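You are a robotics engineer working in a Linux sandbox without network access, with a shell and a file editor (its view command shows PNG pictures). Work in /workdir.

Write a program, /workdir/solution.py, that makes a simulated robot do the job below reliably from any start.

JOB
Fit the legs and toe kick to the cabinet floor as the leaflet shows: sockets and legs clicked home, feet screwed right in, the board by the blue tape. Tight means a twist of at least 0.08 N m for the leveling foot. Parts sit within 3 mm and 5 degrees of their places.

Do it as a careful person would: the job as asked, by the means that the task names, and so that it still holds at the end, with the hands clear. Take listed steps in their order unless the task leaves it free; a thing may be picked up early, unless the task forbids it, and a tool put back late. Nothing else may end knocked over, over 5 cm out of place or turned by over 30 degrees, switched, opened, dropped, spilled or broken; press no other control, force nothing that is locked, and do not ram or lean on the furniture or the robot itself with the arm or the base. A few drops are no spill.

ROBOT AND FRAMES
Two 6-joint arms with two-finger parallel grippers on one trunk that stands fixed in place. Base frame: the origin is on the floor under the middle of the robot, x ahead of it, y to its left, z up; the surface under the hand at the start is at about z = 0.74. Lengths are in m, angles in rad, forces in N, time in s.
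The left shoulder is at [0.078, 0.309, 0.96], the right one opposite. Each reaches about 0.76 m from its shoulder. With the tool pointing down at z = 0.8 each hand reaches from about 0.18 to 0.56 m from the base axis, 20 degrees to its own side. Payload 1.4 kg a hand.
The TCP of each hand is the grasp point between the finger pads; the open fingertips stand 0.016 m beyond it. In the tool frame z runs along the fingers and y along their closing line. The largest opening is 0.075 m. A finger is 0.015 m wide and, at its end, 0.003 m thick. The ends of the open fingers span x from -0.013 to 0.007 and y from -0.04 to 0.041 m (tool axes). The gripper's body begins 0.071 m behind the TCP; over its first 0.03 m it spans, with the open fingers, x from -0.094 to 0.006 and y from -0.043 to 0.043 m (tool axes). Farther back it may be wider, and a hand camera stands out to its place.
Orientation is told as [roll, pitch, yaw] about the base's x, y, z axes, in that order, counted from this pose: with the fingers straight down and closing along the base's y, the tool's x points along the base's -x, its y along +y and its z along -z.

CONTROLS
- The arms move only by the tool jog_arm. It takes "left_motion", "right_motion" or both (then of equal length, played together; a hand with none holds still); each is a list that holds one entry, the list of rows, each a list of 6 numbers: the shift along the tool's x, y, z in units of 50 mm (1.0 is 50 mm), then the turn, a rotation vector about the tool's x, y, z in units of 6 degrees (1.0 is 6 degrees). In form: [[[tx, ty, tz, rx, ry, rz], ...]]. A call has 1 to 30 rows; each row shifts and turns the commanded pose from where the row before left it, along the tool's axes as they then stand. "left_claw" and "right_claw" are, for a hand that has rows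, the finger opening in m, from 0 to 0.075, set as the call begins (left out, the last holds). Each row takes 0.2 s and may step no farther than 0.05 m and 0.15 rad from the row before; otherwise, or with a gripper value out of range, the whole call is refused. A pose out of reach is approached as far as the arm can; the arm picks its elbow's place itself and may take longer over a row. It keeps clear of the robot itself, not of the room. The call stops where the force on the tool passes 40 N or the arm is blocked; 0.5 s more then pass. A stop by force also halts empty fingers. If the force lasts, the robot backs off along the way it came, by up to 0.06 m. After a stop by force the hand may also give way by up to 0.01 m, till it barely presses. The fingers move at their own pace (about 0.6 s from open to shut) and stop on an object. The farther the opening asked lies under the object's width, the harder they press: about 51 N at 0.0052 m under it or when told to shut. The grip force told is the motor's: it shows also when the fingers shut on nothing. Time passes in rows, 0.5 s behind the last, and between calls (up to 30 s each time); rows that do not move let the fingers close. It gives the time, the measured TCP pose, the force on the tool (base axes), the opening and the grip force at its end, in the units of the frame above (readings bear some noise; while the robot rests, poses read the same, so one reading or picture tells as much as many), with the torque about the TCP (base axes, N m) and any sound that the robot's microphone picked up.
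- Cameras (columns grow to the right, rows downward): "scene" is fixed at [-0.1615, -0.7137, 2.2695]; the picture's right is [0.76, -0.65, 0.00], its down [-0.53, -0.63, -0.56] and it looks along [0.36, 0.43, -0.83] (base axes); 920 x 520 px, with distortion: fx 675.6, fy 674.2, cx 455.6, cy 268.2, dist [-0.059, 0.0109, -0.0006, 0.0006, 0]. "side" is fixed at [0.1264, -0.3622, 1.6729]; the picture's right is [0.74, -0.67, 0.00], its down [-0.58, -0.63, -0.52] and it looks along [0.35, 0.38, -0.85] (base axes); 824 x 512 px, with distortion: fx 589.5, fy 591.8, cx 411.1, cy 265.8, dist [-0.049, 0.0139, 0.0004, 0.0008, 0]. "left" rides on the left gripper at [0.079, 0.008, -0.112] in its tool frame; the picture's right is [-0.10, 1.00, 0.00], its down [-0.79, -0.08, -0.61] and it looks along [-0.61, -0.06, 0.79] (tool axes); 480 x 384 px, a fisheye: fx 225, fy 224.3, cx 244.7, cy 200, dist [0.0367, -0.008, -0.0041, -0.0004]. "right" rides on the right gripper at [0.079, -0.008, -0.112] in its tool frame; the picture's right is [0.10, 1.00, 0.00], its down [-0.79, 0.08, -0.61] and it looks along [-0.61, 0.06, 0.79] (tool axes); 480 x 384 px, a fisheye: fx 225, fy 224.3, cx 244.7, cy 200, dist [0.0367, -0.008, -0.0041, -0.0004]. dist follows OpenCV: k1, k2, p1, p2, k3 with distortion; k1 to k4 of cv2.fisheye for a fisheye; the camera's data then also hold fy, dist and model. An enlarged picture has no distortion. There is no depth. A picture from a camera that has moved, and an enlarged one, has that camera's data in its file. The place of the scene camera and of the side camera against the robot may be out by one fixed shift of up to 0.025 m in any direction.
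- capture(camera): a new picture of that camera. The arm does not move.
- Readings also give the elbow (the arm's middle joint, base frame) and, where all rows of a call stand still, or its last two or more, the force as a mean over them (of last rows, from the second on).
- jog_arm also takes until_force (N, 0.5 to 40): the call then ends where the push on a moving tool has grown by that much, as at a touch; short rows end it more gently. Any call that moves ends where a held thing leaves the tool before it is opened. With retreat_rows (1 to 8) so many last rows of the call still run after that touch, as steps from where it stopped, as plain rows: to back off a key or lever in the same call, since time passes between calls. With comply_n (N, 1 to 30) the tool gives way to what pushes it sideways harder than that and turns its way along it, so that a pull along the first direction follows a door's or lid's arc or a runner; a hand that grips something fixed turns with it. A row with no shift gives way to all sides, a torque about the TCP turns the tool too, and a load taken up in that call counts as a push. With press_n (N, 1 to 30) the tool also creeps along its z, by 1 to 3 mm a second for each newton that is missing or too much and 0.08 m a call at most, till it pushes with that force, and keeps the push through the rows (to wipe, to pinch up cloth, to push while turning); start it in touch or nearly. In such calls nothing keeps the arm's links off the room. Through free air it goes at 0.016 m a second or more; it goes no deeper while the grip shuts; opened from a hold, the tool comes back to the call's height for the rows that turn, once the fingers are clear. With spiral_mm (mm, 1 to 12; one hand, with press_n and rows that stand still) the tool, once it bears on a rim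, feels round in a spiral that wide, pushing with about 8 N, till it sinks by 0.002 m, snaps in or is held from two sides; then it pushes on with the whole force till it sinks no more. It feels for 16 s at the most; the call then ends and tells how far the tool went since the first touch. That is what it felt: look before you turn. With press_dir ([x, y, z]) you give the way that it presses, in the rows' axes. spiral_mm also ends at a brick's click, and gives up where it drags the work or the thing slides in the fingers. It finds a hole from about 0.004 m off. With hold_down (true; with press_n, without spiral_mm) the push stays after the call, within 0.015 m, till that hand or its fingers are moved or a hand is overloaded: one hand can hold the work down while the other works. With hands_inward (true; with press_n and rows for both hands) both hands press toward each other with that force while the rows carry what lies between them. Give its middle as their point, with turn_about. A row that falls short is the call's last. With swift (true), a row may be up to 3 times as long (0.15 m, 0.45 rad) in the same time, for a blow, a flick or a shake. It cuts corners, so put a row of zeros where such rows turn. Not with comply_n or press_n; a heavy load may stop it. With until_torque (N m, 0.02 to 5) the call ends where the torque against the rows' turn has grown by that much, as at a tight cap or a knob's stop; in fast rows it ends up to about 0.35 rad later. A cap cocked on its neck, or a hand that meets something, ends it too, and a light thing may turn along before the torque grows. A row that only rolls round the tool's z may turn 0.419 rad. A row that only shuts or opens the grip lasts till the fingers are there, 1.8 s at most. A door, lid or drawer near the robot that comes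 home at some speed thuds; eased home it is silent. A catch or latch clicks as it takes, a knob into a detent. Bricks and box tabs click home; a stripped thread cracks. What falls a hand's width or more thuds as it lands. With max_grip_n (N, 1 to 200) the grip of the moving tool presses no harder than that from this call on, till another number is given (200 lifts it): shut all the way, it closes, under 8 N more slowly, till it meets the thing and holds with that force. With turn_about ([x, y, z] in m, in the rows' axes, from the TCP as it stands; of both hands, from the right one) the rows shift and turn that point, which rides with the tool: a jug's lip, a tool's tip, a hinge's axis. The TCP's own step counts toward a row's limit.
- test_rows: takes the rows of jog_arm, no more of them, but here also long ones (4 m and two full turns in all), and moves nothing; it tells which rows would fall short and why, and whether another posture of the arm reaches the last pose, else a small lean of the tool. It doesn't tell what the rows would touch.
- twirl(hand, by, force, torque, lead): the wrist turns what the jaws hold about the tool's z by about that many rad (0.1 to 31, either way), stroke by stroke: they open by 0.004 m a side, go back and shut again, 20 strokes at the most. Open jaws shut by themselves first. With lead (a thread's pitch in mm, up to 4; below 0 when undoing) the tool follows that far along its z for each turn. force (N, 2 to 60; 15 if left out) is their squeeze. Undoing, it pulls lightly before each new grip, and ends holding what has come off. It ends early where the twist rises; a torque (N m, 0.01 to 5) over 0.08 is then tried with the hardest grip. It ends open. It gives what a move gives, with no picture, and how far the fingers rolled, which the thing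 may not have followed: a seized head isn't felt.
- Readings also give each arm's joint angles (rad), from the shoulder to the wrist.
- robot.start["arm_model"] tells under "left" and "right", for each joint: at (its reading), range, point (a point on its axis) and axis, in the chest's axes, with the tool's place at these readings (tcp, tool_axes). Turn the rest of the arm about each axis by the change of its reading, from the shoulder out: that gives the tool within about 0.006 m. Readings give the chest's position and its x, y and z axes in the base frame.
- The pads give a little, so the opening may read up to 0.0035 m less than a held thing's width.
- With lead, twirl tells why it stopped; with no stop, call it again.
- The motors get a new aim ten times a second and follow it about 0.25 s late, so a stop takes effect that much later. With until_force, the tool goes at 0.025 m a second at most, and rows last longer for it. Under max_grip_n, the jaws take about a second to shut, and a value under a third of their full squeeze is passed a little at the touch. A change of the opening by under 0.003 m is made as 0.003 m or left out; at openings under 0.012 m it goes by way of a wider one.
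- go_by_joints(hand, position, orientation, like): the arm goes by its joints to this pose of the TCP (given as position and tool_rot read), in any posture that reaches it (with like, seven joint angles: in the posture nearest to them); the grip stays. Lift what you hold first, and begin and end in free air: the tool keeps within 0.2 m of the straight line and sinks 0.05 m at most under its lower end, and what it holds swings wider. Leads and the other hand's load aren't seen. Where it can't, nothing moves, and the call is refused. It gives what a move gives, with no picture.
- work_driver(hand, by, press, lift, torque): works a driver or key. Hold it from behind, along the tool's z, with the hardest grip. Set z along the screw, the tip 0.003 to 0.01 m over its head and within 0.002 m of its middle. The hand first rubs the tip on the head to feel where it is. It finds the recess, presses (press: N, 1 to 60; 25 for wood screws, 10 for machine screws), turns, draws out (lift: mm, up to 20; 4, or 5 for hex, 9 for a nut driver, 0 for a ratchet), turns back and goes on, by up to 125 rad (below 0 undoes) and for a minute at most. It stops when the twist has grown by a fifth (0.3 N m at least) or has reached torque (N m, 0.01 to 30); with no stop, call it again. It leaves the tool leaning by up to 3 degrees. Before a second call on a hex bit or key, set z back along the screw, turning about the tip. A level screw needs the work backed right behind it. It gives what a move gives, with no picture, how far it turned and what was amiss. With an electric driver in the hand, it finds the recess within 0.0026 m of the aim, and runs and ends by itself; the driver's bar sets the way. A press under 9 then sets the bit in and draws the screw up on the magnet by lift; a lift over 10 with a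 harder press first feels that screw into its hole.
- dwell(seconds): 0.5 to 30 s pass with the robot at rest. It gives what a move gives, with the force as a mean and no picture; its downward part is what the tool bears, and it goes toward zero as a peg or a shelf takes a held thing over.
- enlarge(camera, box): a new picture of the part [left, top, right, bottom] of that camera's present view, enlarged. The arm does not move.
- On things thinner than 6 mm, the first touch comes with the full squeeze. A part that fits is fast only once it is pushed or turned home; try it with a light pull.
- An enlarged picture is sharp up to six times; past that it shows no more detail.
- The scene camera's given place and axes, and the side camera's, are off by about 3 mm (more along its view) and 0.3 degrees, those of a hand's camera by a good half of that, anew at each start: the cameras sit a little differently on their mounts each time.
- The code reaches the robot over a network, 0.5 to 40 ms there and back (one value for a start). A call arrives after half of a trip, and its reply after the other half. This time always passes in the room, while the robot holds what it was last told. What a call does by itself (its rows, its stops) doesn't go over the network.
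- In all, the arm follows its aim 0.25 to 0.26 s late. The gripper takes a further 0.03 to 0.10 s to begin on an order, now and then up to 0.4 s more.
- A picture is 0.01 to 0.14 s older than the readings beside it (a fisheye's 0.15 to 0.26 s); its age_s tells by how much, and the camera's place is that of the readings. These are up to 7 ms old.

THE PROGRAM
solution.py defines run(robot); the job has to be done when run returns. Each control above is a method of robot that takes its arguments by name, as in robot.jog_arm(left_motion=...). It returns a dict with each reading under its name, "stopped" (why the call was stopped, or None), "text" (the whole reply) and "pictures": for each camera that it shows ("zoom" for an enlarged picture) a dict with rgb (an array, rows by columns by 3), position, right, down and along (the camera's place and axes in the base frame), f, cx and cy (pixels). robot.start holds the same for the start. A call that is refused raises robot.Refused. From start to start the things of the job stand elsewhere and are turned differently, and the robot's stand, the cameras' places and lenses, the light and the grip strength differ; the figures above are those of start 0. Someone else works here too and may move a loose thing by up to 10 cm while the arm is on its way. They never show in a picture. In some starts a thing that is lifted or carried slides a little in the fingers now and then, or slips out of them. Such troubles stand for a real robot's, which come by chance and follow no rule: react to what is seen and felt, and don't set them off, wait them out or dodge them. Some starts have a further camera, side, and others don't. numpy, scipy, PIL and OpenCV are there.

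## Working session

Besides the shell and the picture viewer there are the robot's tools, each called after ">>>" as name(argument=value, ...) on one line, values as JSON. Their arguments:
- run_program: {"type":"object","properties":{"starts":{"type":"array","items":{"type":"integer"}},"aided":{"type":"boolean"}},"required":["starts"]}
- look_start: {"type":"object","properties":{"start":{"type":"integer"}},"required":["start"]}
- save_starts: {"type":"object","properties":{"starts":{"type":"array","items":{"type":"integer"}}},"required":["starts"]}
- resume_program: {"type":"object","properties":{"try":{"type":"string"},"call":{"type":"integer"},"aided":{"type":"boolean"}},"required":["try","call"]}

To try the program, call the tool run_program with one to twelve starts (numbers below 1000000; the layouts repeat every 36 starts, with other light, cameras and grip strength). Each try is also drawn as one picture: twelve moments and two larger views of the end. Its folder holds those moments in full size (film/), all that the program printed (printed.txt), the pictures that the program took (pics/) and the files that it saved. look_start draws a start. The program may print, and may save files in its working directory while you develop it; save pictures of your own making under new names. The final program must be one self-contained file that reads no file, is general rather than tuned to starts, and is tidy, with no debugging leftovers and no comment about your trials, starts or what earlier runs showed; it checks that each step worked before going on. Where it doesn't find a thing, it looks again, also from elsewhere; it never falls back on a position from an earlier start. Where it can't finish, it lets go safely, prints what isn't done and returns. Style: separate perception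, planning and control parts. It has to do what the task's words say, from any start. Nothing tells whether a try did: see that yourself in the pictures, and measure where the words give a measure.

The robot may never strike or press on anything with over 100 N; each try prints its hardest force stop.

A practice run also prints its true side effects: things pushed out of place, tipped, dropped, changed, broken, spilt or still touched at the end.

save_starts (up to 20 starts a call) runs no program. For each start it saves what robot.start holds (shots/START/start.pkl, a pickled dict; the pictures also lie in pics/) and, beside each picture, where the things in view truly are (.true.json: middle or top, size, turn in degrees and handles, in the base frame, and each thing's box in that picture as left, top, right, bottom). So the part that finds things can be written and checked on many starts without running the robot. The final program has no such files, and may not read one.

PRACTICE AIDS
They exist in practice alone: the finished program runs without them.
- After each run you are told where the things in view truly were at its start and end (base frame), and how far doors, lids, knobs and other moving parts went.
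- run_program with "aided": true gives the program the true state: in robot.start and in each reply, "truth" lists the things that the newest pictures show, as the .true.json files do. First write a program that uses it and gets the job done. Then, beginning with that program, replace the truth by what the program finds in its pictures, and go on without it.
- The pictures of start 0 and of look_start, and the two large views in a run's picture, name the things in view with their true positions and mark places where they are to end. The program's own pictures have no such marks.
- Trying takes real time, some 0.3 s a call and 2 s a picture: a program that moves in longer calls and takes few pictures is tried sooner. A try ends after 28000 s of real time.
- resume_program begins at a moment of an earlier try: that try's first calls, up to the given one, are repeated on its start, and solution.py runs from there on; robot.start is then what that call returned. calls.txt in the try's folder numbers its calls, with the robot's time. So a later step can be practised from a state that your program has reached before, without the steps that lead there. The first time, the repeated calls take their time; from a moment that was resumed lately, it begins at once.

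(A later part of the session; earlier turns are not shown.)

```bash
cd /workdir; cat src/a_base.py
```

```text
"""Fit four sockets, two clips, four legs, four feet and the toe kick board to a cabinet floor.

The file has five parts: geometry and models, perception, planning, control, and the job itself.
Lengths are in metres and angles in radians; a pose is a 4 x 4 matrix in the base frame.
"""
import itertools
from contextlib import contextmanager, suppress
from dataclasses import dataclass
from functools import cached_property

import cv2
import numpy as np
from scipy.ndimage import gaussian_filter1d
from scipy.optimize import least_squares
from scipy.spatial.transform import Rotation

# ======================================================================================
# Geometry and models
# ======================================================================================

MM = 0.001
DEG = np.pi / 180
UP = np.array([0.0, 0.0, 1.0])
TABLE_Z = 0.74
PANEL_Z = 0.758


class Setback(Exception):
    """A step did not work out; it may be tried again."""


def unit(vectors):
    return vectors / (np.linalg.norm(vectors, axis=-1, keepdims=True) + 1e-12)


def wrap(angle):
    return (angle + np.pi) % (2 * np.pi) - np.pi


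def shift(x=0.0, y=0.0, z=0.0):
    """Translation, or a stack of them."""
    offset = np.stack(np.broadcast_arrays(x, y, z), -1)
    poses = np.tile(np.eye(4), offset.shape[:-1] + (1, 1))
    poses[..., :3, 3] = offset
    return poses


def turn(axis, angle):
    """Rotation about the axis 'x', 'y' or 'z', or a stack of them."""
    i, j = {"x": (1, 2), "y": (2, 0), "z": (0, 1)}[axis]
    poses = np.tile(np.eye(4), np.shape(angle) + (1, 1))
    poses[..., i, i] = poses[..., j, j] = np.cos(angle)
    poses[..., j, i] = np.sin(angle)
    poses[..., i, j] = -np.sin(angle)
    return poses


FINGERS_DOWN = turn("y", np.pi)
inverse = np.linalg.inv


def apply(pose, points):
    return points @ np.swapaxes(pose[..., :3, :3], -1, -2) + (pose[:3, 3] if pose.ndim == 2 else pose[..., None, :3, 3])


def place_of(pose):
    return pose[..., :3, 3]


def yaw_of(pose):
    return np.arctan2(pose[1, 0], pose[0, 0])


def rotation_vector(matrix):
    return Rotation.from_matrix(matrix[..., :3, :3]).as_rotvec()


def moved(pose, twist, pivot=None):
    """The pose turned by twist[3:] about the pivot (its own origin if none) and shifted by twist[:3]."""
    pivot = place_of(pose) if pivot is None else pivot
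    motion = np.eye(4)
    motion[:3, :3] = Rotation.from_rotvec(twist[3:]).as_matrix()
    motion[:3, 3] = pivot + twist[:3] - motion[:3, :3] @ pivot
    return motion @ pose


def twist_between(start, end):
    """The twist for which moved(start, twist) is end."""
    return np.concatenate([place_of(end) - place_of(start), rotation_vector(end @ inverse(start))], -1)


def between(start, end, length, angle):
    """Evenly spaced poses after the start and up to the end, no farther apart than the length and the angle."""
    twist = twist_between(start, end)
    count = 1 + int(max(np.linalg.norm(twist[:3]) / length, np.linalg.norm(twist[3:]) / angle))
    return [moved(start, twist * (k + 1) / count) for k in range(count)]


def turn_between(start, end):
    """The shortest rotation vector that takes one direction to another."""
    axis = np.cross(start, end)
    return unit(axis) * np.arctan2(np.linalg.norm(axis), start @ end)


def lean_of(pose, other=np.eye(4)):
    """The angle between the z axes of two poses."""
    return np.arccos(np.clip(pose[:3, 2] @ other[:3, 2], -1, 1))


def level(pose, height):
    """The upright pose with the same place and heading, at the given height."""
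    return shift(pose[0, 3], pose[1, 3], height) @ turn("z", yaw_of(pose))


class Solid:
    """A box, or the upright cylinder that fits into it; given in millimetres."""

    def __init__(self, x, y, z, round_=False):
        low, high = np.array([x, y, z], float).T * MM
        self.middle, self.half, self.round = (low + high) / 2, (high - low) / 2, round_

    def distance(self, points):
        """Signed distance of points from the surface."""
        over = np.abs(points - self.middle)
        if self.round:
            over = [np.hypot(over[..., 0], over[..., 1]) - self.half[0], over[..., 2] - self.half[2]]
        else:
            over = [over[..., i] - self.half[i] for i in range(3)]
        return np.sqrt(sum(np.maximum(o, 0) ** 2 for o in over)) + np.minimum(np.maximum.reduce(over), 0)

    def entry(self, eye, rays, shrink):
        """Multiple of each ray at which it enters the solid; infinite where it misses."""
        eye, half = eye - self.middle, self.half - shrink
        rays = np.where(np.abs(rays) < 1e-9, 1e-9, rays)
        near, far = (-np.sign(rays) * half - eye) / rays, (np.sign(rays) * half - eye) / rays
        if self.round:
            square, along = (rays[:, :2] ** 2).sum(1), rays[:, :2] @ eye[:2]
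            root = along ** 2 - square * (eye[:2] @ eye[:2] - half[0] ** 2)
            reach = np.sign(root) * np.sqrt(np.abs(root))
            near[:, 0], far[:, 0] = (-along - reach) / square, (-along + reach) / square
        near, far = near.max(1), far.min(1)
        return np.where((near < far) & (far > 0), near, np.inf)

    def corners(self):
        if self.round:
            ring = circle(self.half[0] / MM, 0, 24)[:, :3]
            return np.vstack([ring - self.half * UP, ring + self.half * UP]) + self.middle
        return self.middle + self.half * np.array(list(itertools.product((-1, 1), repeat=3)))

    def edges(self, spacing):
        """Points along the sharp edges, each with its tangent."""
        if self.round:
            radius = self.half[0] / MM
            return np.vstack([circle(radius, (self.middle[2] + side * self.half[2]) / MM, int(6.3 * radius / spacing))
                              for side in (-1, 1)])
        return np.vstack([line(a / MM, b / MM, spacing) for a, b in itertools.combinations(self.corners(), 2)
                          if np.count_nonzero(a - b) == 1 and np.linalg.norm(a - b) > 8 * MM])


def cylinder(radius, bottom, top):
    return Solid((-radius, radius), (-radius, radius), (bottom, top), round_=True)


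def circle(radius, height, count, middle=(0, 0)):
    """Rows of point and tangent, anticlockwise round a level circle given in millimetres."""
    angle = (np.arange(count) + 0.5) * 2 * np.pi / count
    cos, sin = np.cos(angle), np.sin(angle)
    points = np.c_[middle[0] + radius * cos, middle[1] + radius * sin, np.full(count, height)]
    return np.c_[points * MM, -sin, cos, np.zeros(count)]


def line(start, end, spacing):
    """Rows of point and tangent along a straight edge given in millimetres."""
    start, span = np.array(start, float), np.subtract(end, start)
    count = max(2, int(np.linalg.norm(span) / spacing))
    points = start + (np.arange(count)[:, None] + 0.5) / count * span
    return np.c_[points * MM, np.tile(unit(span), (count, 1))]


def rectangle(x, y, spacing, z=0):
    corners = [(x[0], y[0], z), (x[1], y[0], z), (x[1], y[1], z), (x[0], y[1], z)]
    return np.vstack([line(corners[i - 1], corners[i], spacing) for i in range(4)])


def reverse(edges):
    return edges * [1, 1, 1, -1, -1, -1]


class Shape:
    """A kind of thing: its solids, the edges that a camera sees on it and how it may come to rest.

    Each tint weighs the logarithms of red, green and blue so that the thing stands out from some
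    background. A flat shape is seen by its marks alone, which have the thing on their left.
    Besides upright, it may rest in the attitudes that a tilt and a spin before it give, in degrees.
    The grain is how closely its edges can be expected to fit a picture, in millimetres.
    """

    def __init__(self, name, solids, tints=(0, 0, 0), marks=(), spacing=3.0, flat=False, rests=(), grain=0.35):
        self.name, self.solids, self.flat, self.grain = name, solids, flat, grain * MM
        self.tints, self.spacing = np.array(tints, np.float32, ndmin=2), spacing
        self.rests = [turn("y", tilt * DEG) @ turn("z", spin * DEG) for tilt, spin in [(0, 0), *rests]]
        self.edges = np.vstack(list(marks) + ([] if flat else [solid.edges(spacing) for solid in solids]))
        self.corners = np.vstack([solid.corners() for solid in solids])
        self.middle = (self.corners.min(0) + self.corners.max(0)) / 2
        self.radius = np.linalg.norm(self.corners - self.middle, axis=1).max()
        self.round = all(solid.round for solid in solids)
        if solids[0].round:
            self.middle = self.middle * UP

    def distance(self, points):
        return np.minimum.reduce([solid.distance(points) for solid in self.solids])

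    def entry(self, eye, rays, shrink=0.0):
        return np.minimum.reduce([solid.entry(eye, rays, shrink) for solid in self.solids])

    def contrast(self, change):
        """How well a change of the colours' logarithms suits a step from the background onto this shape."""
        return (change @ self.tints.T).max(-1)

    def resting(self, spot, support, rest, yaw=0.0):
        """The pose in which it rests in that attitude on a level support, with its middle over the spot."""
        pose = turn("z", yaw) @ rest
        return shift(*(spot[:2] - apply(pose, self.middle)[:2]), support - apply(pose, self.corners)[:, 2].min()) @ pose


# Holes in the panel's frame: x along its length, y toward the blue tape, z up from its top face.
HOLES = {"left tape-side": (-155, 78), "right tape-side": (155, 78), "left plain": (-155, -78), "right plain": (155, -78)}
CLIP_HOLES = [name for name, (_, y) in HOLES.items() if y > 0]
DARK = [(-0.4, -0.4, -0.4), (-1.2, -0.3, 0.7)]

PANEL = Shape("cabinet floor", [Solid((-205, 205), (-135, 135), (-18, 0))], [(0.6, 0, 1.4), (-2, 0, 2)], flat=True, marks=[
    *[rectangle((-205, 205), (-135, 135), 5, z) for z in (0, -18)], reverse(rectangle((-100, 100), (75, 99), 5)),
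    *[reverse(circle(7.4, 0, 14, hole)) for hole in HOLES.values()]])
SOCKET = Shape("socket", [cylinder(21, 18, 42.8), cylinder(27, 13.8, 18), cylinder(7, 0.7, 13.8)], DARK,
               [circle(16.4, 42.4, 30)], rests=[(32, 0), (103, 0), (180, 0)])
LEG = Shape("leg", [cylinder(16, 0.8, 79.2)], DARK, [circle(11.3, 79.2, 24)], rests=[(90, 0)])  # its upper end is the open one
LEG_FLIPPED = shift(0, 0, 80 * MM) @ turn("x", np.pi)
FOOT = Shape("foot", [cylinder(25.3, 25, 37.8), cylinder(10.9, 0.8, 25)], [(-3, 0, 3), (-3, -1.5, 3)],
             [circle(15.7, 38, 30)], rests=[(60, 0), (180, 0)])
CLIP = Shape("clip", [cylinder(25.5, 0, 18)] + [Solid((-12, 12), y, (0, top)) for y, top in [
    ((27.2, 48.5), 4), ((27.2, 31.2), 24), ((44.5, 48.5), 24), ((27.2, 28), 30.2), ((47.7, 48.5), 30.2)]],
    (4, -4, 0), [circle(21.5, 18, 40)], rests=[(90, -17), (90, -163), (167, 90), (90, -90)])
CLIP_RING, CLIP_CHANNEL = Shape("ring", CLIP.solids[:1], CLIP.tints), Shape("channel", CLIP.solids[1:], CLIP.tints)
BOARD = Shape("board", [Solid((-205, 205), (-6, 6), (0, 88))], (6, -9.6, 3.6), spacing=6, grain=0.7, marks=[
    line((x, *start), (x, *end), spacing) for x in (-205, 205) for start, end, spacing in [
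        ((-6, 0), (-6, 88), 5), ((6, 0), (6, 88), 5), ((-6, 0), (6, 0), 1.2), ((-6, 88), (6, 88), 1.2)]])
LEAFLET = Shape("leaflet", [Solid((-215, 215), (-25, 305), (-110, 6))], (0.6, 0, 1.4), [rectangle((-210, 210), (0, 297), 6)], 6, flat=True)
LEAFLET_LEAN = shift(0, 0, 18 * MM) @ turn("x", 61 * DEG)
RACK = Shape("rack", [Solid((-19, 19), (-175, 175), (0, 15))], spacing=99)
ROBOT_BEAM = Shape("robot", [Solid((-100, 155), (-420, 420), (770, 865)), Solid((-100, 40), (-60, 60), (770, 1600))], spacing=999)

# Height of each part's origin over the panel when it is home, and how deep it goes into what takes it.
HOME_HEIGHT = {SOCKET: -13 * MM, CLIP: 5 * MM, LEG: 5 * MM, FOOT: 61 * MM, BOARD: 9 * MM}
DEPTH = {SOCKET: 13 * MM, CLIP: 25 * MM, LEG: 25 * MM, FOOT: 24 * MM, BOARD: 27 * MM}
PLACES = {SOCKET: list(HOLES), CLIP: CLIP_HOLES, LEG: list(HOLES), FOOT: list(HOLES), BOARD: [None]}  # in the leaflet's order
CLICKING = (SOCKET, LEG)
RECEIVER = {CLIP: SOCKET, LEG: SOCKET, FOOT: LEG}
TIPS = {BOARD: np.array([(-0.155, 0, 0), (0.155, 0, 0)])}  # the points that go in first, where that is not the origin
RACK_SPAN = 536 * MM  # between the two strips in which sockets and feet are laid out
CHANNEL = 37.8 * MM  # from the middle of a clip's ring to the middle of its channel
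CLIP_LEAD = 3 * DEG  # a clip is set this far anticlockwise of its home, since tightening the foot takes it along
THREAD_LENGTH, THREAD_PITCH = 9 * MM, 3 * MM
FOOT_WIDTH, FOOT_GRIP = 50.5 * MM, 31.5 * MM  # of the rim by which a foot is turned, and its height on the foot


@dataclass(eq=False)
class Thing:
    shape: Shape
    pose: np.ndarray
    ends_known: bool = True  # false for a leg that may lie the other way round

    @property
    def middle(self):
        return apply(self.pose, self.shape.middle)

    def sunk_into(self, home):
        """Whether it stands in that home, if not all the way down."""
        x, y, z = place_of(inverse(home) @ self.pose)
        return np.hypot(x, y) < 6 * MM and z < DEPTH[self.shape] - 3 * MM and lean_of(self.pose, home) < 7 * DEG


class World:
    """What the robot believes to be where."""

    def __init__(self):
        self.panel = None
        self.loose = []
        self.fitted = {}  # (shape, hole) -> Thing; the board has no hole
        self.last_seen = None  # where a part that has gone astray was last seen
        self.turned = dict.fromkeys(HOLES, 0.0)  # how far each foot has been turned
        self.tight = set()  # the holes whose feet are tight
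        self.screwed = set()  # those at which, besides, any clip stands right
        self.fixtures = [Thing(ROBOT_BEAM, np.eye(4))]
        self.ground = TABLE_Z + 0.09  # the hands stay over this height until the table has been looked over

    def things(self, without=()):
        every = self.fixtures + self.loose + list(self.fitted.values()) + ([self.panel] if self.panel else [])
        return [thing for thing in every if thing not in without]

    @contextmanager
    def hands_over(self, height):
        """Keep the hands that far over the table, on which things may stand unknown."""
        ground, self.ground = self.ground, max(self.ground, TABLE_Z + height)
        try:
            yield
        finally:
            self.ground = ground

    def lose(self, thing):
        """Strike a thing off, to be looked for again."""
        self.loose = [other for other in self.loose if other is not thing]
        self.last_seen = thing.middle

    def unfit(self, shape, hole):
        """Note that a part is not home, though it should still be at its place."""
        self.loose.append(self.fitted.pop((shape, hole)))

    def at_hand(self, shape):
        return [thing for thing in self.loose if thing.shape is shape]

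    def missing(self, shape):
        """How many parts of a shape are not accounted for."""
        return len(PLACES[shape]) - sum(thing.shape is shape for thing in self.things())

    def home(self, shape, hole):
        """The pose in which a part is to end."""
        x, y = np.array(HOLES[hole]) * MM if hole else (0.0, HOLES[CLIP_HOLES[0]][1] * MM + CHANNEL)
        return self.panel.pose @ shift(x, y, HOME_HEIGHT[shape])

    def move_panel(self, pose):
        for thing in self.fitted.values():
            thing.pose = pose @ inverse(self.panel.pose) @ thing.pose
        self.panel.pose = pose

    def support(self, spot):
        """Height of the surface under a spot."""
        local = apply(inverse(level(self.panel.pose, PANEL_Z)), np.r_[spot[:2], PANEL_Z])
        return PANEL_Z if PANEL.distance(local) < 1e-6 else TABLE_Z


# The hand in its tool frame, in millimetres: a finger's outline as x, z and thickness, and the body.
FINGER = np.array([(-6, 16, 3), (7, 16, 3), (7, -10, 8), (-28, -10, 8), (-50, -35, 19), (7, -50, 26), (-70, -47, 26),
                   (-95, -55, 26), (-95, -72, 26), (7, -72, 26)]) * MM
HAND_BODY = Solid((-95, 9), (-50, 50), (-125, -66))
FINGER_BALLS = np.array([(-4.5, 14.5, 1.5), (5.5, 14.5, 1.5), (4.5, 5, 2.5), (-12, 5, 2.5), (3.5, -7, 3.5), (-21, -7, 3.5),
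                         (1, -20, 6), (-14, -20, 6), (-29, -20, 6), (-3, -36, 10), (-21, -36, 10), (-38, -36, 10),
                         (-5, -55, 12), (-27, -55, 12), (-50, -55, 12), (-70, -58, 11), (-87, -62, 8)]) * MM
BODY_BALLS = np.array([(x, y, -78, 14) for x in (-6, -31, -56, -81) for y in (-31, 0, 31)] + [
    (-44, 0, -110, 34), (-44, 0, -140, 34), (-44, 0, -170, 42), (-84, 0, -101, 16), (10, 0, -126, 12), (35, 0, -126, 12),
    (60, 0, -126, 12), (88, 4, -123, 16), (88, -4, -123, 16)]) * MM
HAND = Shape("hand", [HAND_BODY, Solid((-40, 9), (-18, 18), (-66, 16)), Solid((-85, 105), (-30, 30), (-170, -100))], spacing=99)
LINK = Shape("link", [Solid((-42, 42), (-42, 42), (-42, 42))], spacing=99)
WIDEST = 0.075
FINGERTIP = np.array([0, 0, 16]) * MM
SHUT_TIPS = np.array(list(itertools.product((-6, 7), (-3, 3), (16,)))) * MM


def hand_balls(opening):
    """Rows of x, y, z and radius that fill out the hand."""
    x, z, radius = FINGER_BALLS.T
    return np.vstack([np.c_[x, side * (opening / 2 + radius), z, radius] for side in (-1, 1)] + [BODY_BALLS])


class Linkage:
    """An arm's geometry, and how its true joints and camera differ from those that are read."""

    SHOULDER_Z, SHOULDER_OUT, UPPER, LOWER, BEND, WRIST = 0.96, 0.02, 0.264, 0.25224, 0.24017, 0.0741
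    TOOL = np.array([0.0439, 0.0, 0.1663])
    LOW = np.array([-2.583, -1.536, BEND + 0.12, -1.536, 0.035, -2.059])
    HIGH = np.array([3.019, 2.059, 2.97, 1.536, 3.107, 2.059])
    FOLD = np.array([0, -0.49, 1, -0.51, 0, 0])  # bends the elbow so that the hand draws straight in
    # Radians by which each joint gives under a newton metre: in its motor, and in its link, where no reading shows it.
    MOTOR_GIVE = 1 / np.array([400, 350, 350, 13, 13, 13])
    MOST_GIVE = 0.33  # the robot takes a wrist that gives more than this for blocked
    LINK_GIVE = np.array([1, 1, 1, 0, 0, 0]) / 1000
    # Expected size of the errors: joint zeros, sag of two joints, a shift of the whole, the camera's mount.
    ERROR_SIZE = np.r_[np.array([0.7, 0.8, 0.8, 4, 3, 3.5, 0.6, 0.6]) * DEG, np.array([25, 15, 12, 1.7, 1.7, 1.7]) * MM, [0.17 * DEG] * 3]
    USUAL = np.array([0.3, 0.6, 1.75, 0.8, np.pi / 2, 0.3])  # in such a posture they nearly cancel at the fingers

    def __init__(self, side):
        self.sense = {"left": -1, "right": 1}[side]
        self.base = np.array([0.06, -0.3 * self.sense, self.SHOULDER_Z])
        self.errors = np.zeros(len(self.ERROR_SIZE))

    def joint_places(self, joints):
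        """Elbow, wrist, and the joint that carries the hand."""
        yaw, upper, elbow, wrist = np.moveaxis(joints, -1, 0)[:4]
        slope = np.stack([upper, upper + elbow - self.BEND, upper + elbow + wrist], -1)
        lengths = np.array([self.UPPER, self.LOWER, self.WRIST])
        out, up = self.SHOULDER_OUT + np.cumsum(lengths * np.sin(slope), -1), np.cumsum(lengths * np.cos(slope), -1)
        yaw = self.sense * yaw[..., None]
        return self.base + np.stack([out * np.cos(yaw), out * np.sin(yaw), up], -1)

    def forward(self, joints):
        yaw, upper, elbow, wrist, swing, roll = np.moveaxis(joints, -1, 0)
        pose = (turn("z", self.sense * yaw) @ turn("y", upper + elbow + wrist - np.pi)
                @ turn("x", self.sense * (np.pi / 2 - swing)) @ turn("z", -self.sense * roll) @ FINGERS_DOWN)
        pose[..., :3, 3] = self.joint_places(joints)[..., 2, :] + pose[..., :3, :3] @ self.TOOL
        return pose

    def backward(self, pose):
        """Joint angles for a tool pose; past its reach the elbow's angle goes below its range."""
        centre = place_of(pose) - pose[..., :3, :3] @ self.TOOL - self.base
        yaw = np.arctan2(centre[..., 1], centre[..., 0])
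        local = turn("z", -yaw) @ pose @ FINGERS_DOWN
        slope = np.arctan2(local[..., 0, 2], local[..., 2, 2]) + np.pi
        out = np.hypot(centre[..., 0], centre[..., 1]) - self.SHOULDER_OUT - self.WRIST * np.sin(slope)
        up = centre[..., 2] - self.WRIST * np.cos(slope)
        cosine = (out ** 2 + up ** 2 - self.UPPER ** 2 - self.LOWER ** 2) / (2 * self.UPPER * self.LOWER)
        bend = np.arccos(np.clip(cosine, -1, 1)) - np.maximum(cosine - 1, 0)
        upper = np.arctan2(out, up) - np.arctan2(self.LOWER * np.sin(bend), self.UPPER + self.LOWER * np.cos(bend))
        swing = np.pi / 2 + self.sense * np.arcsin(np.clip(local[..., 1, 2], -1, 1))
        roll = -self.sense * np.arctan2(local[..., 1, 0], local[..., 1, 1])
        return np.stack([self.sense * yaw, upper, bend + self.BEND, slope - upper - bend - self.BEND, swing, roll], -1)

    def jacobian(self, joints):
        """Columns of the tool's twist for a unit turn of each joint."""
        return twist_between(self.forward(joints), self.forward(joints + 1e-5 * np.eye(6))).T / 1e-5

    def within_reach(self, pose):
        """The pose, or else the nearest one that the joints' ranges allow."""
        joints = self.backward(pose)
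        if self.slack(joints) > 0:
            return pose
        low = self.low(joints)
        fit = least_squares(lambda angles: twist_between(self.forward(angles), pose) * [1, 1, 1, 0.2, 0.2, 0.2],
                            np.clip(joints, low + 0.01, self.HIGH - 0.01), bounds=(low, self.HIGH), max_nfev=20)
        return self.forward(fit.x)

    def torques(self, joints, push, point):
        """The joints' torques with which the hand pushes so at a point of its tool frame."""
        poses = self.true_pose(joints[..., None, :] + 1e-5 * np.eye(7, 6))
        places = place_of(poses) + np.einsum("...jab,...b->...ja", poses[..., :3, :3], point)
        return (places[..., :6, :] - places[..., 6:, :]) @ push / 1e-5

    def room(self, joints, senses):
        """How far each joint's aim may lead in that sense."""
        return np.minimum(np.where(senses > 0, self.HIGH - joints, joints - self.LOW) - 0.01, self.MOST_GIVE)

    def joint_error(self, joints):
        error = np.zeros(joints.shape) + self.errors[:6]
        forearm = np.sin(joints[..., 1] + joints[..., 2] - self.BEND)
        error[..., 1] += self.errors[6] * (np.sin(joints[..., 1]) + 0.6 * forearm)
        error[..., 2] += self.errors[7] * forearm
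        return error

    def straightest(self, joints):
        """The elbow's bend at which the arm reaches farthest: the greater its errors that way, the sooner it falls short."""
        outward = unit(self.joint_places(joints)[..., 1, :] - self.base)
        return np.sqrt(np.abs(outward @ self.errors[8:11]) / 0.135)[..., None]

    def true_pose(self, joints):
        """Where the tool is when the joints read so."""
        bend = joints[..., 2:3] - self.BEND
        fold = np.sqrt(bend ** 2 + self.straightest(joints) ** 4 / (bend ** 2 + 0.05)) - np.abs(bend)
        return shift(*self.errors[8:11]) @ self.forward(joints + self.joint_error(joints) + fold * self.FOLD)

    def read_joints(self, pose):
        """What the joints read when the tool is truly there."""
        joints = self.backward(shift(*-self.errors[8:11]) @ pose)
        joints = joints - self.joint_error(joints)
        folded = joints[..., 2:3] - self.BEND
        half = (np.maximum(folded, 0) ** 2 + 0.05) / 2
        bend = np.sqrt(np.maximum(half + np.sqrt(np.maximum(half ** 2 - self.straightest(joints) ** 4, 0)) - 0.05, 0))
        return joints + np.minimum(bend - folded, 0) * self.FOLD

    def camera_pose(self, joints, mount):
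        return self.true_pose(joints) @ moved(mount, self.errors[11:])

    def low(self, joints):
        """The lower ends of the joints' useful ranges near that posture."""
        return np.maximum(self.LOW, np.where(self.FOLD == 1, self.BEND + self.straightest(joints), -np.inf))

    def slack(self, joints):
        """How far the nearest joint is from the end of its range."""
        return np.minimum(joints - self.low(joints), self.HIGH - joints).min(-1)
```

```bash
cd /workdir; cat src/b_see.py
```

```text
# ======================================================================================
# Perception
# ======================================================================================


def picture_pose(picture):
    """The pose of a picture's camera, as the robot reads it."""
    pose = shift(*picture["position"])
    pose[:3, :3] = Rotation.from_matrix(np.c_[picture["right"], picture["down"], picture["along"]]).as_matrix()
    return pose


class View:
    """A picture from a hand camera; mount is the camera's pose in the tool frame."""

    def __init__(self, picture, linkage, mount, opening):
        self.linkage, self.mount = linkage, mount
        self.joints = linkage.backward(picture_pose(picture) @ inverse(mount))
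        self.rgb = np.asarray(picture["rgb"], np.float32)
        self.log = np.log(self.rgb + 10)
        self.focal = np.array([picture["f"], picture.get("fy") or picture["f"]])
        self.centre = np.array([picture["cx"], picture["cy"]])
        self.fisheye = picture["dist"] if picture.get("model") == "fisheye" else None
        self.size = np.array(self.rgb.shape[1::-1])
        self.update_pose()
        self.open = self._open_pixels(opening)

    def update_pose(self):
        self.pose = self.linkage.camera_pose(self.joints, self.mount)
        self.eye = place_of(self.pose)

    def _bent(self, angle):
        return angle * np.polyval([*self.fisheye[::-1], 1.0], angle ** 2)

    def pixels_of(self, local):
        if self.fisheye is None:
            return self.centre + self.focal * local[..., :2] / np.maximum(local[..., 2:], 1e-3)
        off_axis = np.hypot(local[..., 0], local[..., 1]) + 1e-12
        angle = np.minimum(np.arctan2(off_axis, local[..., 2]), 1.5)
        return self.centre + self.focal * local[..., :2] * (self._bent(angle) / off_axis)[..., None]

    def project(self, points):
        return self.pixels_of((points - self.eye) @ self.pose[:3, :3])

    def on_plane(self, pixels, height):
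        """Where the rays of these pixels meet a level plane."""
        flat = (np.asarray(pixels, float) - self.centre) / self.focal
        if self.fisheye is not None:
            angles = np.linspace(0, 1.5, 150)
            flat = unit(flat) * np.tan(np.interp(np.linalg.norm(flat, axis=-1, keepdims=True), self._bent(angles), angles))
        rays = np.concatenate([flat, np.ones_like(flat[..., :1])], -1) @ self.pose[:3, :3].T
        return self.eye + rays * (height - self.eye[2]) / np.minimum(rays[..., 2:], -1e-3)

    def scale(self, point):
        """Pixels per metre at a point."""
        return self.focal[0] / np.linalg.norm(point - self.eye)

    def fill(self, mask, pixels, value):
        hull = cv2.convexHull(np.clip(pixels, -4000, 4000).round().astype(np.int32))
        cv2.fillConvexPoly(mask, hull, value)

    def _open_pixels(self, opening):
        """Mask of the pixels that show neither the robot's hand nor the rim of the lens."""
        mask = np.zeros(self.rgb.shape[:2], np.uint8)
        mask[3:-3, 3:-3] = 1
        if self.fisheye is not None:
            mask &= cv2.circle(np.zeros_like(mask), tuple(int(c) for c in self.centre), int(1.1 * self.focal[0]), 1, -1)
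        bodies = [HAND_BODY.corners()]
        for side, outline in itertools.product((-1, 1), (FINGER[:4], FINGER[2:6], FINGER[4:])):
            x, z, thickness = outline.T
            bodies.append(np.vstack([np.c_[x, side * (opening / 2 + out), z] for out in (0 * x, thickness)]))
        for corners in bodies:
            padded = (corners[:, None] + 2.5 * MM * np.vstack([np.eye(3), -np.eye(3)])).reshape(-1, 3)
            spans = (corners[:, None] + corners[None]).reshape(-1, 3) / 2
            self.fill(mask, self.pixels_of(apply(inverse(self.mount), np.vstack([padded, spans]))), 0)
        return mask.astype(np.float32)

    def meets(self, points, thing, margin):
        """The multiple of the way to each point at which the sight meets a thing, swollen by the margin."""
        rays, entries = points - self.eye, np.full(len(points), np.inf)
        near = np.linalg.norm(np.cross(unit(rays), thing.middle - self.eye), axis=1) < thing.shape.radius + 2 * margin
        if near.any():
            entries[near] = thing.shape.entry(apply(inverse(thing.pose), self.eye), rays[near] @ thing.pose[:3, :3], -margin)
        return entries

    def shows(self, points, others=(), tint=np.zeros(3)):
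        """Which points are in the picture, not hidden by the hand or the others, and not seen against a like tint."""
        seen = sample(self.open, self.project(points)) > 0.5
        for thing in others:
            seen &= self.meets(points, thing, 1 * MM) > (9.0 if unit(thing.shape.tints[0]) @ unit(tint) > 0.85 else 0.985)
        return seen


def sample(image, pixels):
    """Image values at an array of pixel places; zero outside the image."""
    if pixels.size == 0:
        return np.zeros(pixels.shape[:-1] + image.shape[2:])
    grid = pixels.reshape(-1, pixels.shape[-2] if pixels.ndim > 1 else 1, 2).astype(np.float32)
    return cv2.remap(image, grid, None, cv2.INTER_LINEAR).reshape(pixels.shape[:-1] + image.shape[2:])


class Outline:
    """The edges of a shape that a view should show, and how they move in it when the shape moves."""

    def __init__(self, view, shape, pose, others=()):
        eye = apply(inverse(pose), view.eye)
        edges = np.vstack([shape.edges] + [self._flanks(solid, eye, shape.spacing) for solid in shape.solids if solid.round])
        rays = edges[:, :3] - eye
        if shape.flat:
            side = edges[:, 2] * (np.cross(edges[:, 3:], UP) * rays).sum(1) * view.focal[0] / (rays ** 2).sum(1)
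            seen = (edges[:, 2] == 0) | (side > 3)  # a lower edge shows where the side over it is some pixels wide
        else:
            seen = shape.entry(eye, rays, 0.3 * MM) > 1
        seen &= np.linalg.norm(np.cross(edges[:, 3:], unit(rays)), axis=1) > 0.2
        self.expected = np.count_nonzero(seen)
        seen &= view.shows(apply(pose, edges[:, :3]), others, shape.tints[0])
        edges, rays = edges[seen], rays[seen]
        across = np.cross(edges[:, 3:], UP) if shape.flat else unit(np.cross(edges[:, 3:], rays))
        if shape.flat:
            self.border = np.ones(len(edges), bool)
        else:
            ahead, behind = (np.isfinite(shape.entry(eye, rays + side * 1.2 * MM * across)) for side in (1, -1))
            self.border = ahead != behind
            across[ahead & ~behind] *= -1
        self.view, self.shape = view, shape
        self.points, self.tangents, self.across = edges[:, :3], edges[:, 3:], across
        self.move_to(pose)

    @staticmethod
    def _flanks(solid, eye, spacing):
        """The two lines along which the sight grazes a cylinder."""
        radius, (bottom, top) = solid.half[0] / MM, (solid.middle[2] + np.array([-1, 1]) * solid.half[2]) / MM
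        spread = np.arccos(min(1.0, solid.half[0] / (np.hypot(*eye[:2]) + 1e-9)))
        feet = [radius * np.array([np.cos(a), np.sin(a)]) for a in np.arctan2(eye[1], eye[0]) + np.array([-spread, spread])]
        return np.vstack([line((*foot, bottom), (*foot, top), spacing) for foot in feet])[:None if spread > 0.2 else 0]

    def move_to(self, pose):
        """Project the edges anew; flow tells how their pixels follow a twist about the shape's middle."""
        points, rotation = apply(pose, self.points), pose[:3, :3]
        self.pixels = self.view.project(points)
        slope = np.stack([self.view.project(points + 1e-5 * axis) - self.pixels for axis in np.eye(3)], -1) / 1e-5
        tangents = unit(np.einsum("nij,nj->ni", slope, self.tangents @ rotation.T))
        self.normals = tangents[:, ::-1] * [1, -1]
        self.normals *= np.sign(np.einsum("ni,nij,nj->n", self.normals, slope, self.across @ rotation.T))[:, None]
        levers = points - apply(pose, self.shape.middle)
        self.flow = np.concatenate([slope, np.cross(levers[:, None], slope)], -1)
        self.normal_flow = np.einsum("ni,nij->nj", self.normals, self.flow)
        self.scale = self.view.scale(apply(pose, self.shape.middle))

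    @cached_property
    def tinted(self):
        return self.view.log @ self.shape.tints.T

    def contrasts(self, twists):
        """The mean contrast along the border after each twist, taken over a width that suits their spread."""
        used, view = np.flatnonzero(self.border), self.view
        used = used[::1 + len(used) // 160]
        reaches = np.maximum(np.array([1.3, self.shape.spacing * (4.8 if self.shape.flat else 1.6)]) * MM * self.scale, [1.5, 2.0])
        reach = np.clip(0.7 * np.sqrt(np.mean((twists @ self.normal_flow[used].T) ** 2)), *reaches)
        image = np.atleast_3d(cv2.blur(self.tinted, (2 * int(0.7 * reach) + 1,) * 2))
        pixels = self.pixels[used] + (twists @ self.flow[used].reshape(-1, 6).T).reshape(len(twists), -1, 2)
        inner, outer = pixels - reach * self.normals[used], pixels + reach * self.normals[used]
        contrast = np.tanh(1.3 * (sample(image, inner) - sample(image, outer)).max(-1))
        return (contrast * sample(view.open, inner) * sample(view.open, outer)).mean(1)


def outlines_in(looks, shape, pose):
    """A shape's outline in each view that shows enough of it. Looks are views, each with the things that may hide it there."""
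    outlines = (Outline(view, shape, pose, others) for view, others in looks.items())
    return [outline for outline in outlines if np.count_nonzero(outline.border) >= 10]


@dataclass
class Sighting:
    pose: np.ndarray
    covariance: np.ndarray
    match: float  # share of the edges in view, or of the border alone, that the picture bears out
    detail: float  # that share of all those edges
    in_view: float  # share of the edges that nothing hides

    def good(self, match=0.55, in_view=0.25):
        return self.match >= match and self.in_view >= in_view


def doubt(millimetres, degrees, frame=np.eye(4)):
    """Covariance of a twist from its standard deviations along and about a frame's axes."""
    axes = np.kron(np.eye(2), frame[:3, :3])
    sizes = np.r_[np.broadcast_to(millimetres, 3) * MM, np.broadcast_to(degrees, 3) * DEG]
    return axes @ np.diag(sizes ** 2) @ axes.T


def search(looks, shape, pose, covariance, rounds=7, count=500):
    """Coarse pose: draw poses round the guess and close in on those whose border has the most contrast."""
    outlines, random = outlines_in(looks, shape, pose), np.random.default_rng(0)
    information, spread, total, best = inverse(covariance), 2.0 * covariance, np.zeros(6), 0.0
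    for _ in range(rounds if outlines else 0):
        twists = random.standard_normal((count, 6)) @ np.linalg.cholesky(spread).T
        twists[0] = 0
        scores = np.mean([outline.contrasts(twists) for outline in outlines], 0)
        order = np.argsort(0.004 * np.einsum("ni,ij,nj->n", twists + total, information, twists + total) - scores)
        elite = twists[order[:count // 16]]
        step, best = elite[:len(elite) // 3].mean(0), scores[order[0]]
        spread = 1.3 * (elite - step).T @ (elite - step) / len(elite) + 0.04 * spread
        pose, total = moved(pose, step, apply(pose, shape.middle)), total + step
        for outline in outlines:
            outline.move_to(pose)
    return pose, float(best)


def find_edges(outline, reach):
    """Offset along each normal to the best edge within reach, and how clear that edge is."""
    steps = np.arange(-reach - 3, reach + 3.01, 0.5)
    colours = sample(outline.view.rgb, outline.pixels[:, None] + steps[:, None] * outline.normals[:, None]) + 10
    light = colours ** 1.6
    slope = np.linalg.norm(gaussian_filter1d(light, 1.6, axis=1, order=1), axis=2)
    change = gaussian_filter1d(np.log(colours), 1.6, axis=1, order=1) * 5
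    contrast = np.where(outline.border[:, None], outline.shape.contrast(-change), 1.2 * np.linalg.norm(change, axis=2))
    peaks = np.zeros(slope.shape, bool)
    peaks[:, 1:-1] = (slope[:, 1:-1] >= slope[:, :-2]) & (slope[:, 1:-1] > slope[:, 2:])
    merit = peaks * (np.abs(steps) <= reach) * np.clip(contrast, 0, 0.8) * (1 - 0.5 * (steps / reach) ** 2)
    rows, best = np.arange(len(merit)), np.clip(merit.argmax(1), 1, len(steps) - 2)
    before, at, after = (slope[rows, best + k] for k in (-1, 0, 1))
    offsets = steps[best] + 0.25 * np.clip((before - after) / np.minimum(before - 2 * at + after, -1e-6), -1, 1)
    return offsets, np.clip((merit[rows, best] - 0.08) / 0.2, 0, 1)


def refine(looks, shape, pose, guess, covariance):
    """Exact pose: fit the shape's edges to those of the pictures, starting near them."""
    information, centred = inverse(covariance), shift(*shape.middle)

    def edges(outline, width):
        """For each point: its offset from the picture's edge and its flow, both in grains; its clearness, its weight and its kind."""
        grain = max(0.6, shape.grain * outline.scale)
        offsets, clear = find_edges(outline, round(2 * width * grain) + 1)
        trust = clear * np.where(outline.border, 1, 0.6) / (1 + clear.sum() / (40 if shape.flat else 12))  # neighbouring points err alike
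        return offsets / grain, outline.normal_flow / grain, clear, trust, outline.points[:, 2] == 0 if shape.flat else outline.border

    for width in (4.0, 2.5, 1.6, 1.0, 1.0):
        outlines = outlines_in(looks, shape, pose)
        if not outlines:
            return Sighting(guess, covariance, 0.0, 0.0, 0.0)
        offsets, flow, clear, trust, plain = map(np.concatenate, zip(*(edges(outline, width) for outline in outlines)))
        strayed, twist = twist_between(guess @ centred, pose @ centred), np.zeros(6)
        for _ in range(4):
            weights = trust / (1 + ((offsets - flow @ twist) / width) ** 2) ** 2
            normal = flow.T @ (flow * weights[:, None]) + information
            twist = np.linalg.solve(normal, flow.T @ (weights * offsets) - information @ strayed)
        pose = moved(pose, twist, apply(pose, shape.middle))
    hits, expected = (np.abs(offsets - flow @ twist) < 1.6) & (clear > 0.4), sum(outline.expected for outline in outlines)
    return Sighting(pose, inverse(normal), max(hits[plain].sum() / max(plain.sum(), 1), hits.mean()), hits.mean(), len(hits) / expected)


def locate(looks, shape, guess, covariance):
    """Where a thing is that should be near the guess."""
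    starts = [search(looks, shape, guess, covariance)[0], guess]
    sightings = [refine(looks, shape, starts[0], guess, covariance)]
    if sightings[0].detail < 0.97 if shape.flat else sightings[0].match < 0.85:
        starts[0] = search(looks, shape, guess, 2 * covariance, rounds=9, count=1200)[0]
        sightings += [refine(looks, shape, start, guess, covariance) for start in starts]
    return max(sightings, key=lambda sighting: (sighting.match + sighting.detail) * min(sighting.in_view, 0.5) ** 0.3)


def locate_board(looks, guess, covariance):
    """Like locate; but since some of the board's long edges fit in many places, a middling fit is tried anew from round about."""
    best, random = locate(looks, BOARD, guess, covariance), np.random.default_rng(0)
    for twist in random.multivariate_normal(np.zeros(6), 2 * covariance, 6):
        if best.match < 0.85:
            start = search(looks, BOARD, moved(guess, twist, apply(guess, BOARD.middle)), covariance, rounds=9)[0]
            other = refine(looks, BOARD, start, guess, covariance)
            best = other if other.match > best.match + 0.05 else best
    return best


def carried(lever):
    """The matrix that takes a twist about one point to the same twist about a point that lies the lever away."""
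    matrix = np.eye(6)
    matrix[:3, 3:] = np.cross(np.eye(3), lever).T
    return matrix


def pivot_doubt(lever, millimetres, degrees, frame=np.eye(4)):
    """Covariance of a thing's twist when it may shift, and turn about a pivot from which it lies the lever away."""
    return carried(lever) @ doubt(millimetres, degrees, frame) @ carried(lever).T


def camera_doubt(view, point, millimetres, degrees):
    """Covariance of a thing's seeming twist about a point, when the camera's own pose is in doubt."""
    return pivot_doubt(point - view.eye, millimetres, degrees)


def from_above(view, image, xs, ys, height):
    """The image laid out on a level grid, and the mask of the cells that the view shows."""
    pixels = view.project(np.stack(np.broadcast_arrays(xs[None], ys[:, None], height), -1))
    return sample(image, pixels), sample(view.open, pixels)


def guess_panel(view, count=4):
    """The likeliest poses of a bright oblong with a blue strip on it."""
    cell = 6 * MM
    xs, ys = np.arange(-0.05, 0.95, cell), np.arange(-0.6, 0.8, cell)
    log, shown = from_above(view, view.log, xs, ys, PANEL_Z)
    bright, blue = log[..., 2], log[..., 2] - log[..., 0]
    bright = np.tanh(3 * (bright - np.percentile(bright[shown > 0], 95) + 0.4)) * shown
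    blue = np.tanh(3 * np.maximum(blue - np.median(blue[bright > 0.5]) - 0.2, 0)) * shown
    grid = np.stack(np.meshgrid(*[np.arange(-48, 49) * cell] * 2, [0.0]), -1)[:, :, 0]
    found = []
    for yaw in np.arange(0, 360, 4) * DEG:
        x, y, _ = np.moveaxis(apply(turn("z", -yaw), grid), -1, 0) / MM
        outside = np.maximum(np.abs(x) - 205, np.abs(y) - 135)
        strip = (np.abs(x) < 100) & (np.abs(y - 86) < 16)
        inner, outer = (outside < 0) & (outside > -36), (outside > 0) & (outside < 36)
        score = (cv2.filter2D(bright.astype(np.float32), -1, (inner / inner.sum() - outer / outer.sum()).astype(np.float32))
                 + cv2.filter2D(blue.astype(np.float32), -1, (strip / strip.sum()).astype(np.float32)))
        row, column = np.unravel_index(score.argmax(), score.shape)
        found.append((score.max(), shift(xs[column], ys[row], PANEL_Z) @ turn("z", yaw)))
    return [pose for _, pose in sorted(found, key=lambda item: -item[0])[:3 * count:3]]


def blobs(view, shape, middle, span, known):
    """Places within span of the middle where something of a shape's colour stands out, the clearest first."""
    cell, height = 4 * MM, TABLE_Z + 22 * MM
    xs, ys = (np.arange(centre - span, centre + span, cell) for centre in middle[:2])
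    cells = np.stack(np.broadcast_arrays(xs[None], ys[:, None], height), -1).reshape(-1, 3)
    tinted, weight = from_above(view, view.log @ shape.tints.mean(0), xs, ys, height)
    for thing in known:
        weight *= np.isinf(view.meets(cells, thing, 4 * MM)).reshape(weight.shape)

    def mean(size):
        return cv2.GaussianBlur(tinted * weight, (0, 0), size / cell) / (cv2.GaussianBlur(weight, (0, 0), size / cell) + 0.05)

    response = (mean(13 * MM) - mean(45 * MM)) * cv2.GaussianBlur(weight, (0, 0), 8 * MM / cell)
    rows, columns = np.nonzero((response > 0.2) & (response == cv2.dilate(response, np.ones((9, 9)))))
    order = np.argsort(-response[rows, columns])
    return [np.array([xs[column], ys[row], height]) for row, column in zip(rows[order], columns[order])]


def identify(view, shapes, spot, support, others, least=0.62):
    """Which of the shapes rests near the spot, and how; None if none of them matches that well."""
    found, aim_doubt = [], camera_doubt(view, spot, 3, 0.6)
    for shape, rest in [(shape, rest) for shape in shapes for rest in shape.rests]:
        tilt = lean_of(rest)
        count = 1 if shape.round and abs(np.sin(tilt)) < 0.1 else 8
        guesses = [shape.resting(spot, support, rest, k * (1 if shape is LEG else 2) * np.pi / count) for k in range(count)]
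        trials = [(*search({view: others}, shape, guess, aim_doubt + doubt((spread, spread, 1), (1.5, 1.5, 18)), count=300 + 600 // count), guess)
                  for guess in guesses for spread in ((12, 4) if count == 1 else (12,))]
        for pose, score, guess in sorted(trials, key=lambda trial: -trial[1])[:2]:
            if score > 0.3:
                guess = moved(guess, twist_between(guess, pose) * [1, 1, 0, 0, 0, 1])
                sighting = refine({view: others}, shape, pose, guess, aim_doubt + doubt((6, 6, 1), (2, 2, 10)))
                likely = 0.15 * (tilt == 0 and shape.round) - 0.1 * (tilt > 3)
                if sighting.match > 0.5 and has_colour(view, shape, sighting.pose, others):
                    found.append((sighting.match + 0.5 * sighting.detail + likely, sighting, shape))
    _, sighting, shape = max(found, key=lambda item: item[0], default=(0, None, None))
    return Thing(shape, sighting.pose, shape is not LEG) if found and sighting.good(max(least, 1.42 - sighting.in_view), 0.55) else None


def identify_askew(view, shapes, spot, support, others):
    """The like for a part that leans on something, in any attitude at all."""
    found, aim_doubt = [], camera_doubt(view, spot, 3, 0.6)
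    for shape in shapes:
        guesses = [shape.resting(spot, support, turn("y", tilt * DEG) @ turn("z", spin * DEG), yaw * DEG)
                   for tilt in range(15, 180, 30) for yaw in np.linspace(0, 360, 3 + int(9 * np.sin(tilt * DEG)), endpoint=False)
                   for spin in range(0, 360, 360 if shape.round else 45)]
        trials = [search({view: others}, shape, guess, aim_doubt + doubt((10, 10, 3), 12), count=250) for guess in guesses]
        for pose, _ in sorted(trials, key=lambda trial: -trial[1])[:12]:
            sighting = locate({view: others}, shape, pose, doubt(4, 8))
            if sighting.good(0.75, 0.6) and has_colour(view, shape, sighting.pose, others):
                found.append((sighting.match + sighting.detail, Thing(shape, sighting.pose, shape is not LEG)))
    return max(found, key=lambda item: item[0], default=(0, None))[1]


def has_colour(view, shape, pose, others):
    """Whether the inside of a shape's outline has that shape's colour, nearly all the way round."""
    outline = Outline(view, shape, pose, others)
    if np.count_nonzero(outline.border) < 10:
        return False
    pixels, across = outline.pixels[outline.border], outline.normals[outline.border] * 2 * MM * view.scale(place_of(pose))
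    change = sample(view.log, pixels - across) - sample(view.log, pixels + across)
    least, usual = np.percentile(shape.contrast(change), [25, 50])
    brighter, on_wood = np.median(change.mean(1)), np.median(change[:, 2] - change[:, 0]) > 0.15
    if shape is FOOT:
        return least > (0.45 if on_wood else 0.25) and usual < 3 and (-0.3 if on_wood else -0.75) < brighter < 0.6
    return least > 0.28 and usual > 0.45 and (shape is CLIP or brighter < -0.22)


def tell_ends(view, leg, others):
    """Settle which way round a leg is, if the view shows whether one of its ends is open."""
    upper = apply(inverse(leg.pose), view.eye)[2] > 40 * MM
    end = (leg.pose if upper else leg.pose @ LEG_FLIPPED) @ shift(0, 0, 80 * MM)
    bore = apply(end, np.vstack([circle(radius, 0, 12)[:, :3] for radius in (3, 6, 8.5)]))
    rim = apply(end, circle(13.3, 0, 24)[:, :3])
    if unit(view.eye - place_of(end)) @ end[:3, 2] > 0.25 and view.shows(np.vstack([bore, rim]), others).mean() > 0.9:
        grey = view.log.mean(2)
        depth = np.median(sample(grey, view.project(rim))) - np.percentile(sample(grey, view.project(bore)), 30)
        if depth > 0.3 or abs(depth) < 0.12:
            leg.pose = leg.pose if upper == (depth > 0.3) else leg.pose @ LEG_FLIPPED
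            leg.ends_known = True


def find_channel(view, home, others):
    """The pose of a fitted clip that may be turned any way from its home; None if its channel is hidden."""
    others, trials = [*others, Thing(CLIP_RING, home)], []
    for guess in home @ turn("z", np.arange(0, 360, 20) * DEG):
        unsure = pivot_doubt(guess[:3, :3] @ CLIP_CHANNEL.middle, 1.0, (0.3, 0.3, 8))
        pose, score = search({view: others}, CLIP_CHANNEL, guess, unsure, rounds=5, count=160)
        trials.append(((score - 0.3) * np.count_nonzero(Outline(view, CLIP_CHANNEL, pose, others).border), pose, unsure))
    _, pose, unsure = max(trials, key=lambda trial: trial[0])
    sighting = refine({view: others}, CLIP_CHANNEL, pose, pose, unsure)
    return home @ turn("z", yaw_of(inverse(home) @ sighting.pose)) if sighting.good(0.45, 0.3) else None


def calibrate(panel_pose, looks):
    """Fit the arms' errors and the panel's pose to (view, sighting of the panel) pairs; returns that pose."""
    linkages = list(dict.fromkeys(view.linkage for view, _ in looks))
    seen = []
    for view, sighting in looks:
        lever = carried(place_of(sighting.pose) - place_of(view.linkage.true_pose(view.joints)))
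        play = lever @ view.linkage.jacobian(view.joints) * 0.15 * DEG
        weight = inverse(np.linalg.cholesky(sighting.covariance + play @ play.T + doubt(0.5, 0.05)))
        seen.append((view, inverse(view.pose) @ sighting.pose, weight))

    def panel_at(values):
        return shift(values[0], values[1], 0) @ level(panel_pose, PANEL_Z) @ turn("z", values[2])

    def misses(values):
        for linkage, errors in zip(linkages, values[3:].reshape(len(linkages), -1)):
            linkage.errors = errors * Linkage.ERROR_SIZE
        usual = [place_of(linkage.true_pose(Linkage.USUAL) - linkage.forward(Linkage.USUAL)) / (5 * MM) for linkage in linkages]
        return np.concatenate([values[3:]] + usual + [
            weight @ twist_between(panel_at(values), view.linkage.camera_pose(view.joints, view.mount) @ local)
            for view, local, weight in seen])

    start = np.concatenate([np.zeros(3)] + [linkage.errors / Linkage.ERROR_SIZE for linkage in linkages])
    best = least_squares(misses, start, loss="cauchy", f_scale=3.0, x_scale="jac", max_nfev=25).x
    misses(best)
    for (view, sighting), (_, local, _) in zip(looks, seen):
        view.update_pose()
        sighting.pose = view.pose @ local
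    return panel_at(best)


def find_rack(panel, sockets):
    """The pose of the strip in which the sockets stand: along the line that most of them are on, beside the panel."""
    spots = [apply(inverse(panel.pose), thing.middle)[:2] for thing in sockets if lean_of(thing.pose) < 0.1]
    best = 0, None
    for first, second in itertools.permutations([spot for spot in spots if abs(spot[0]) < 0.3], 2):
        along = unit(second - first)
        votes = sum(abs((spot - first) @ [along[1], -along[0]]) < 4 * MM for spot in spots)
        if along[1] > np.cos(9 * DEG) and votes > best[0]:
            middle = first + along * (25 * MM - first[1])
            best = votes, level(panel.pose @ shift(*middle) @ turn("z", -np.arcsin(along[0])), TABLE_Z)
    return best[1]
```

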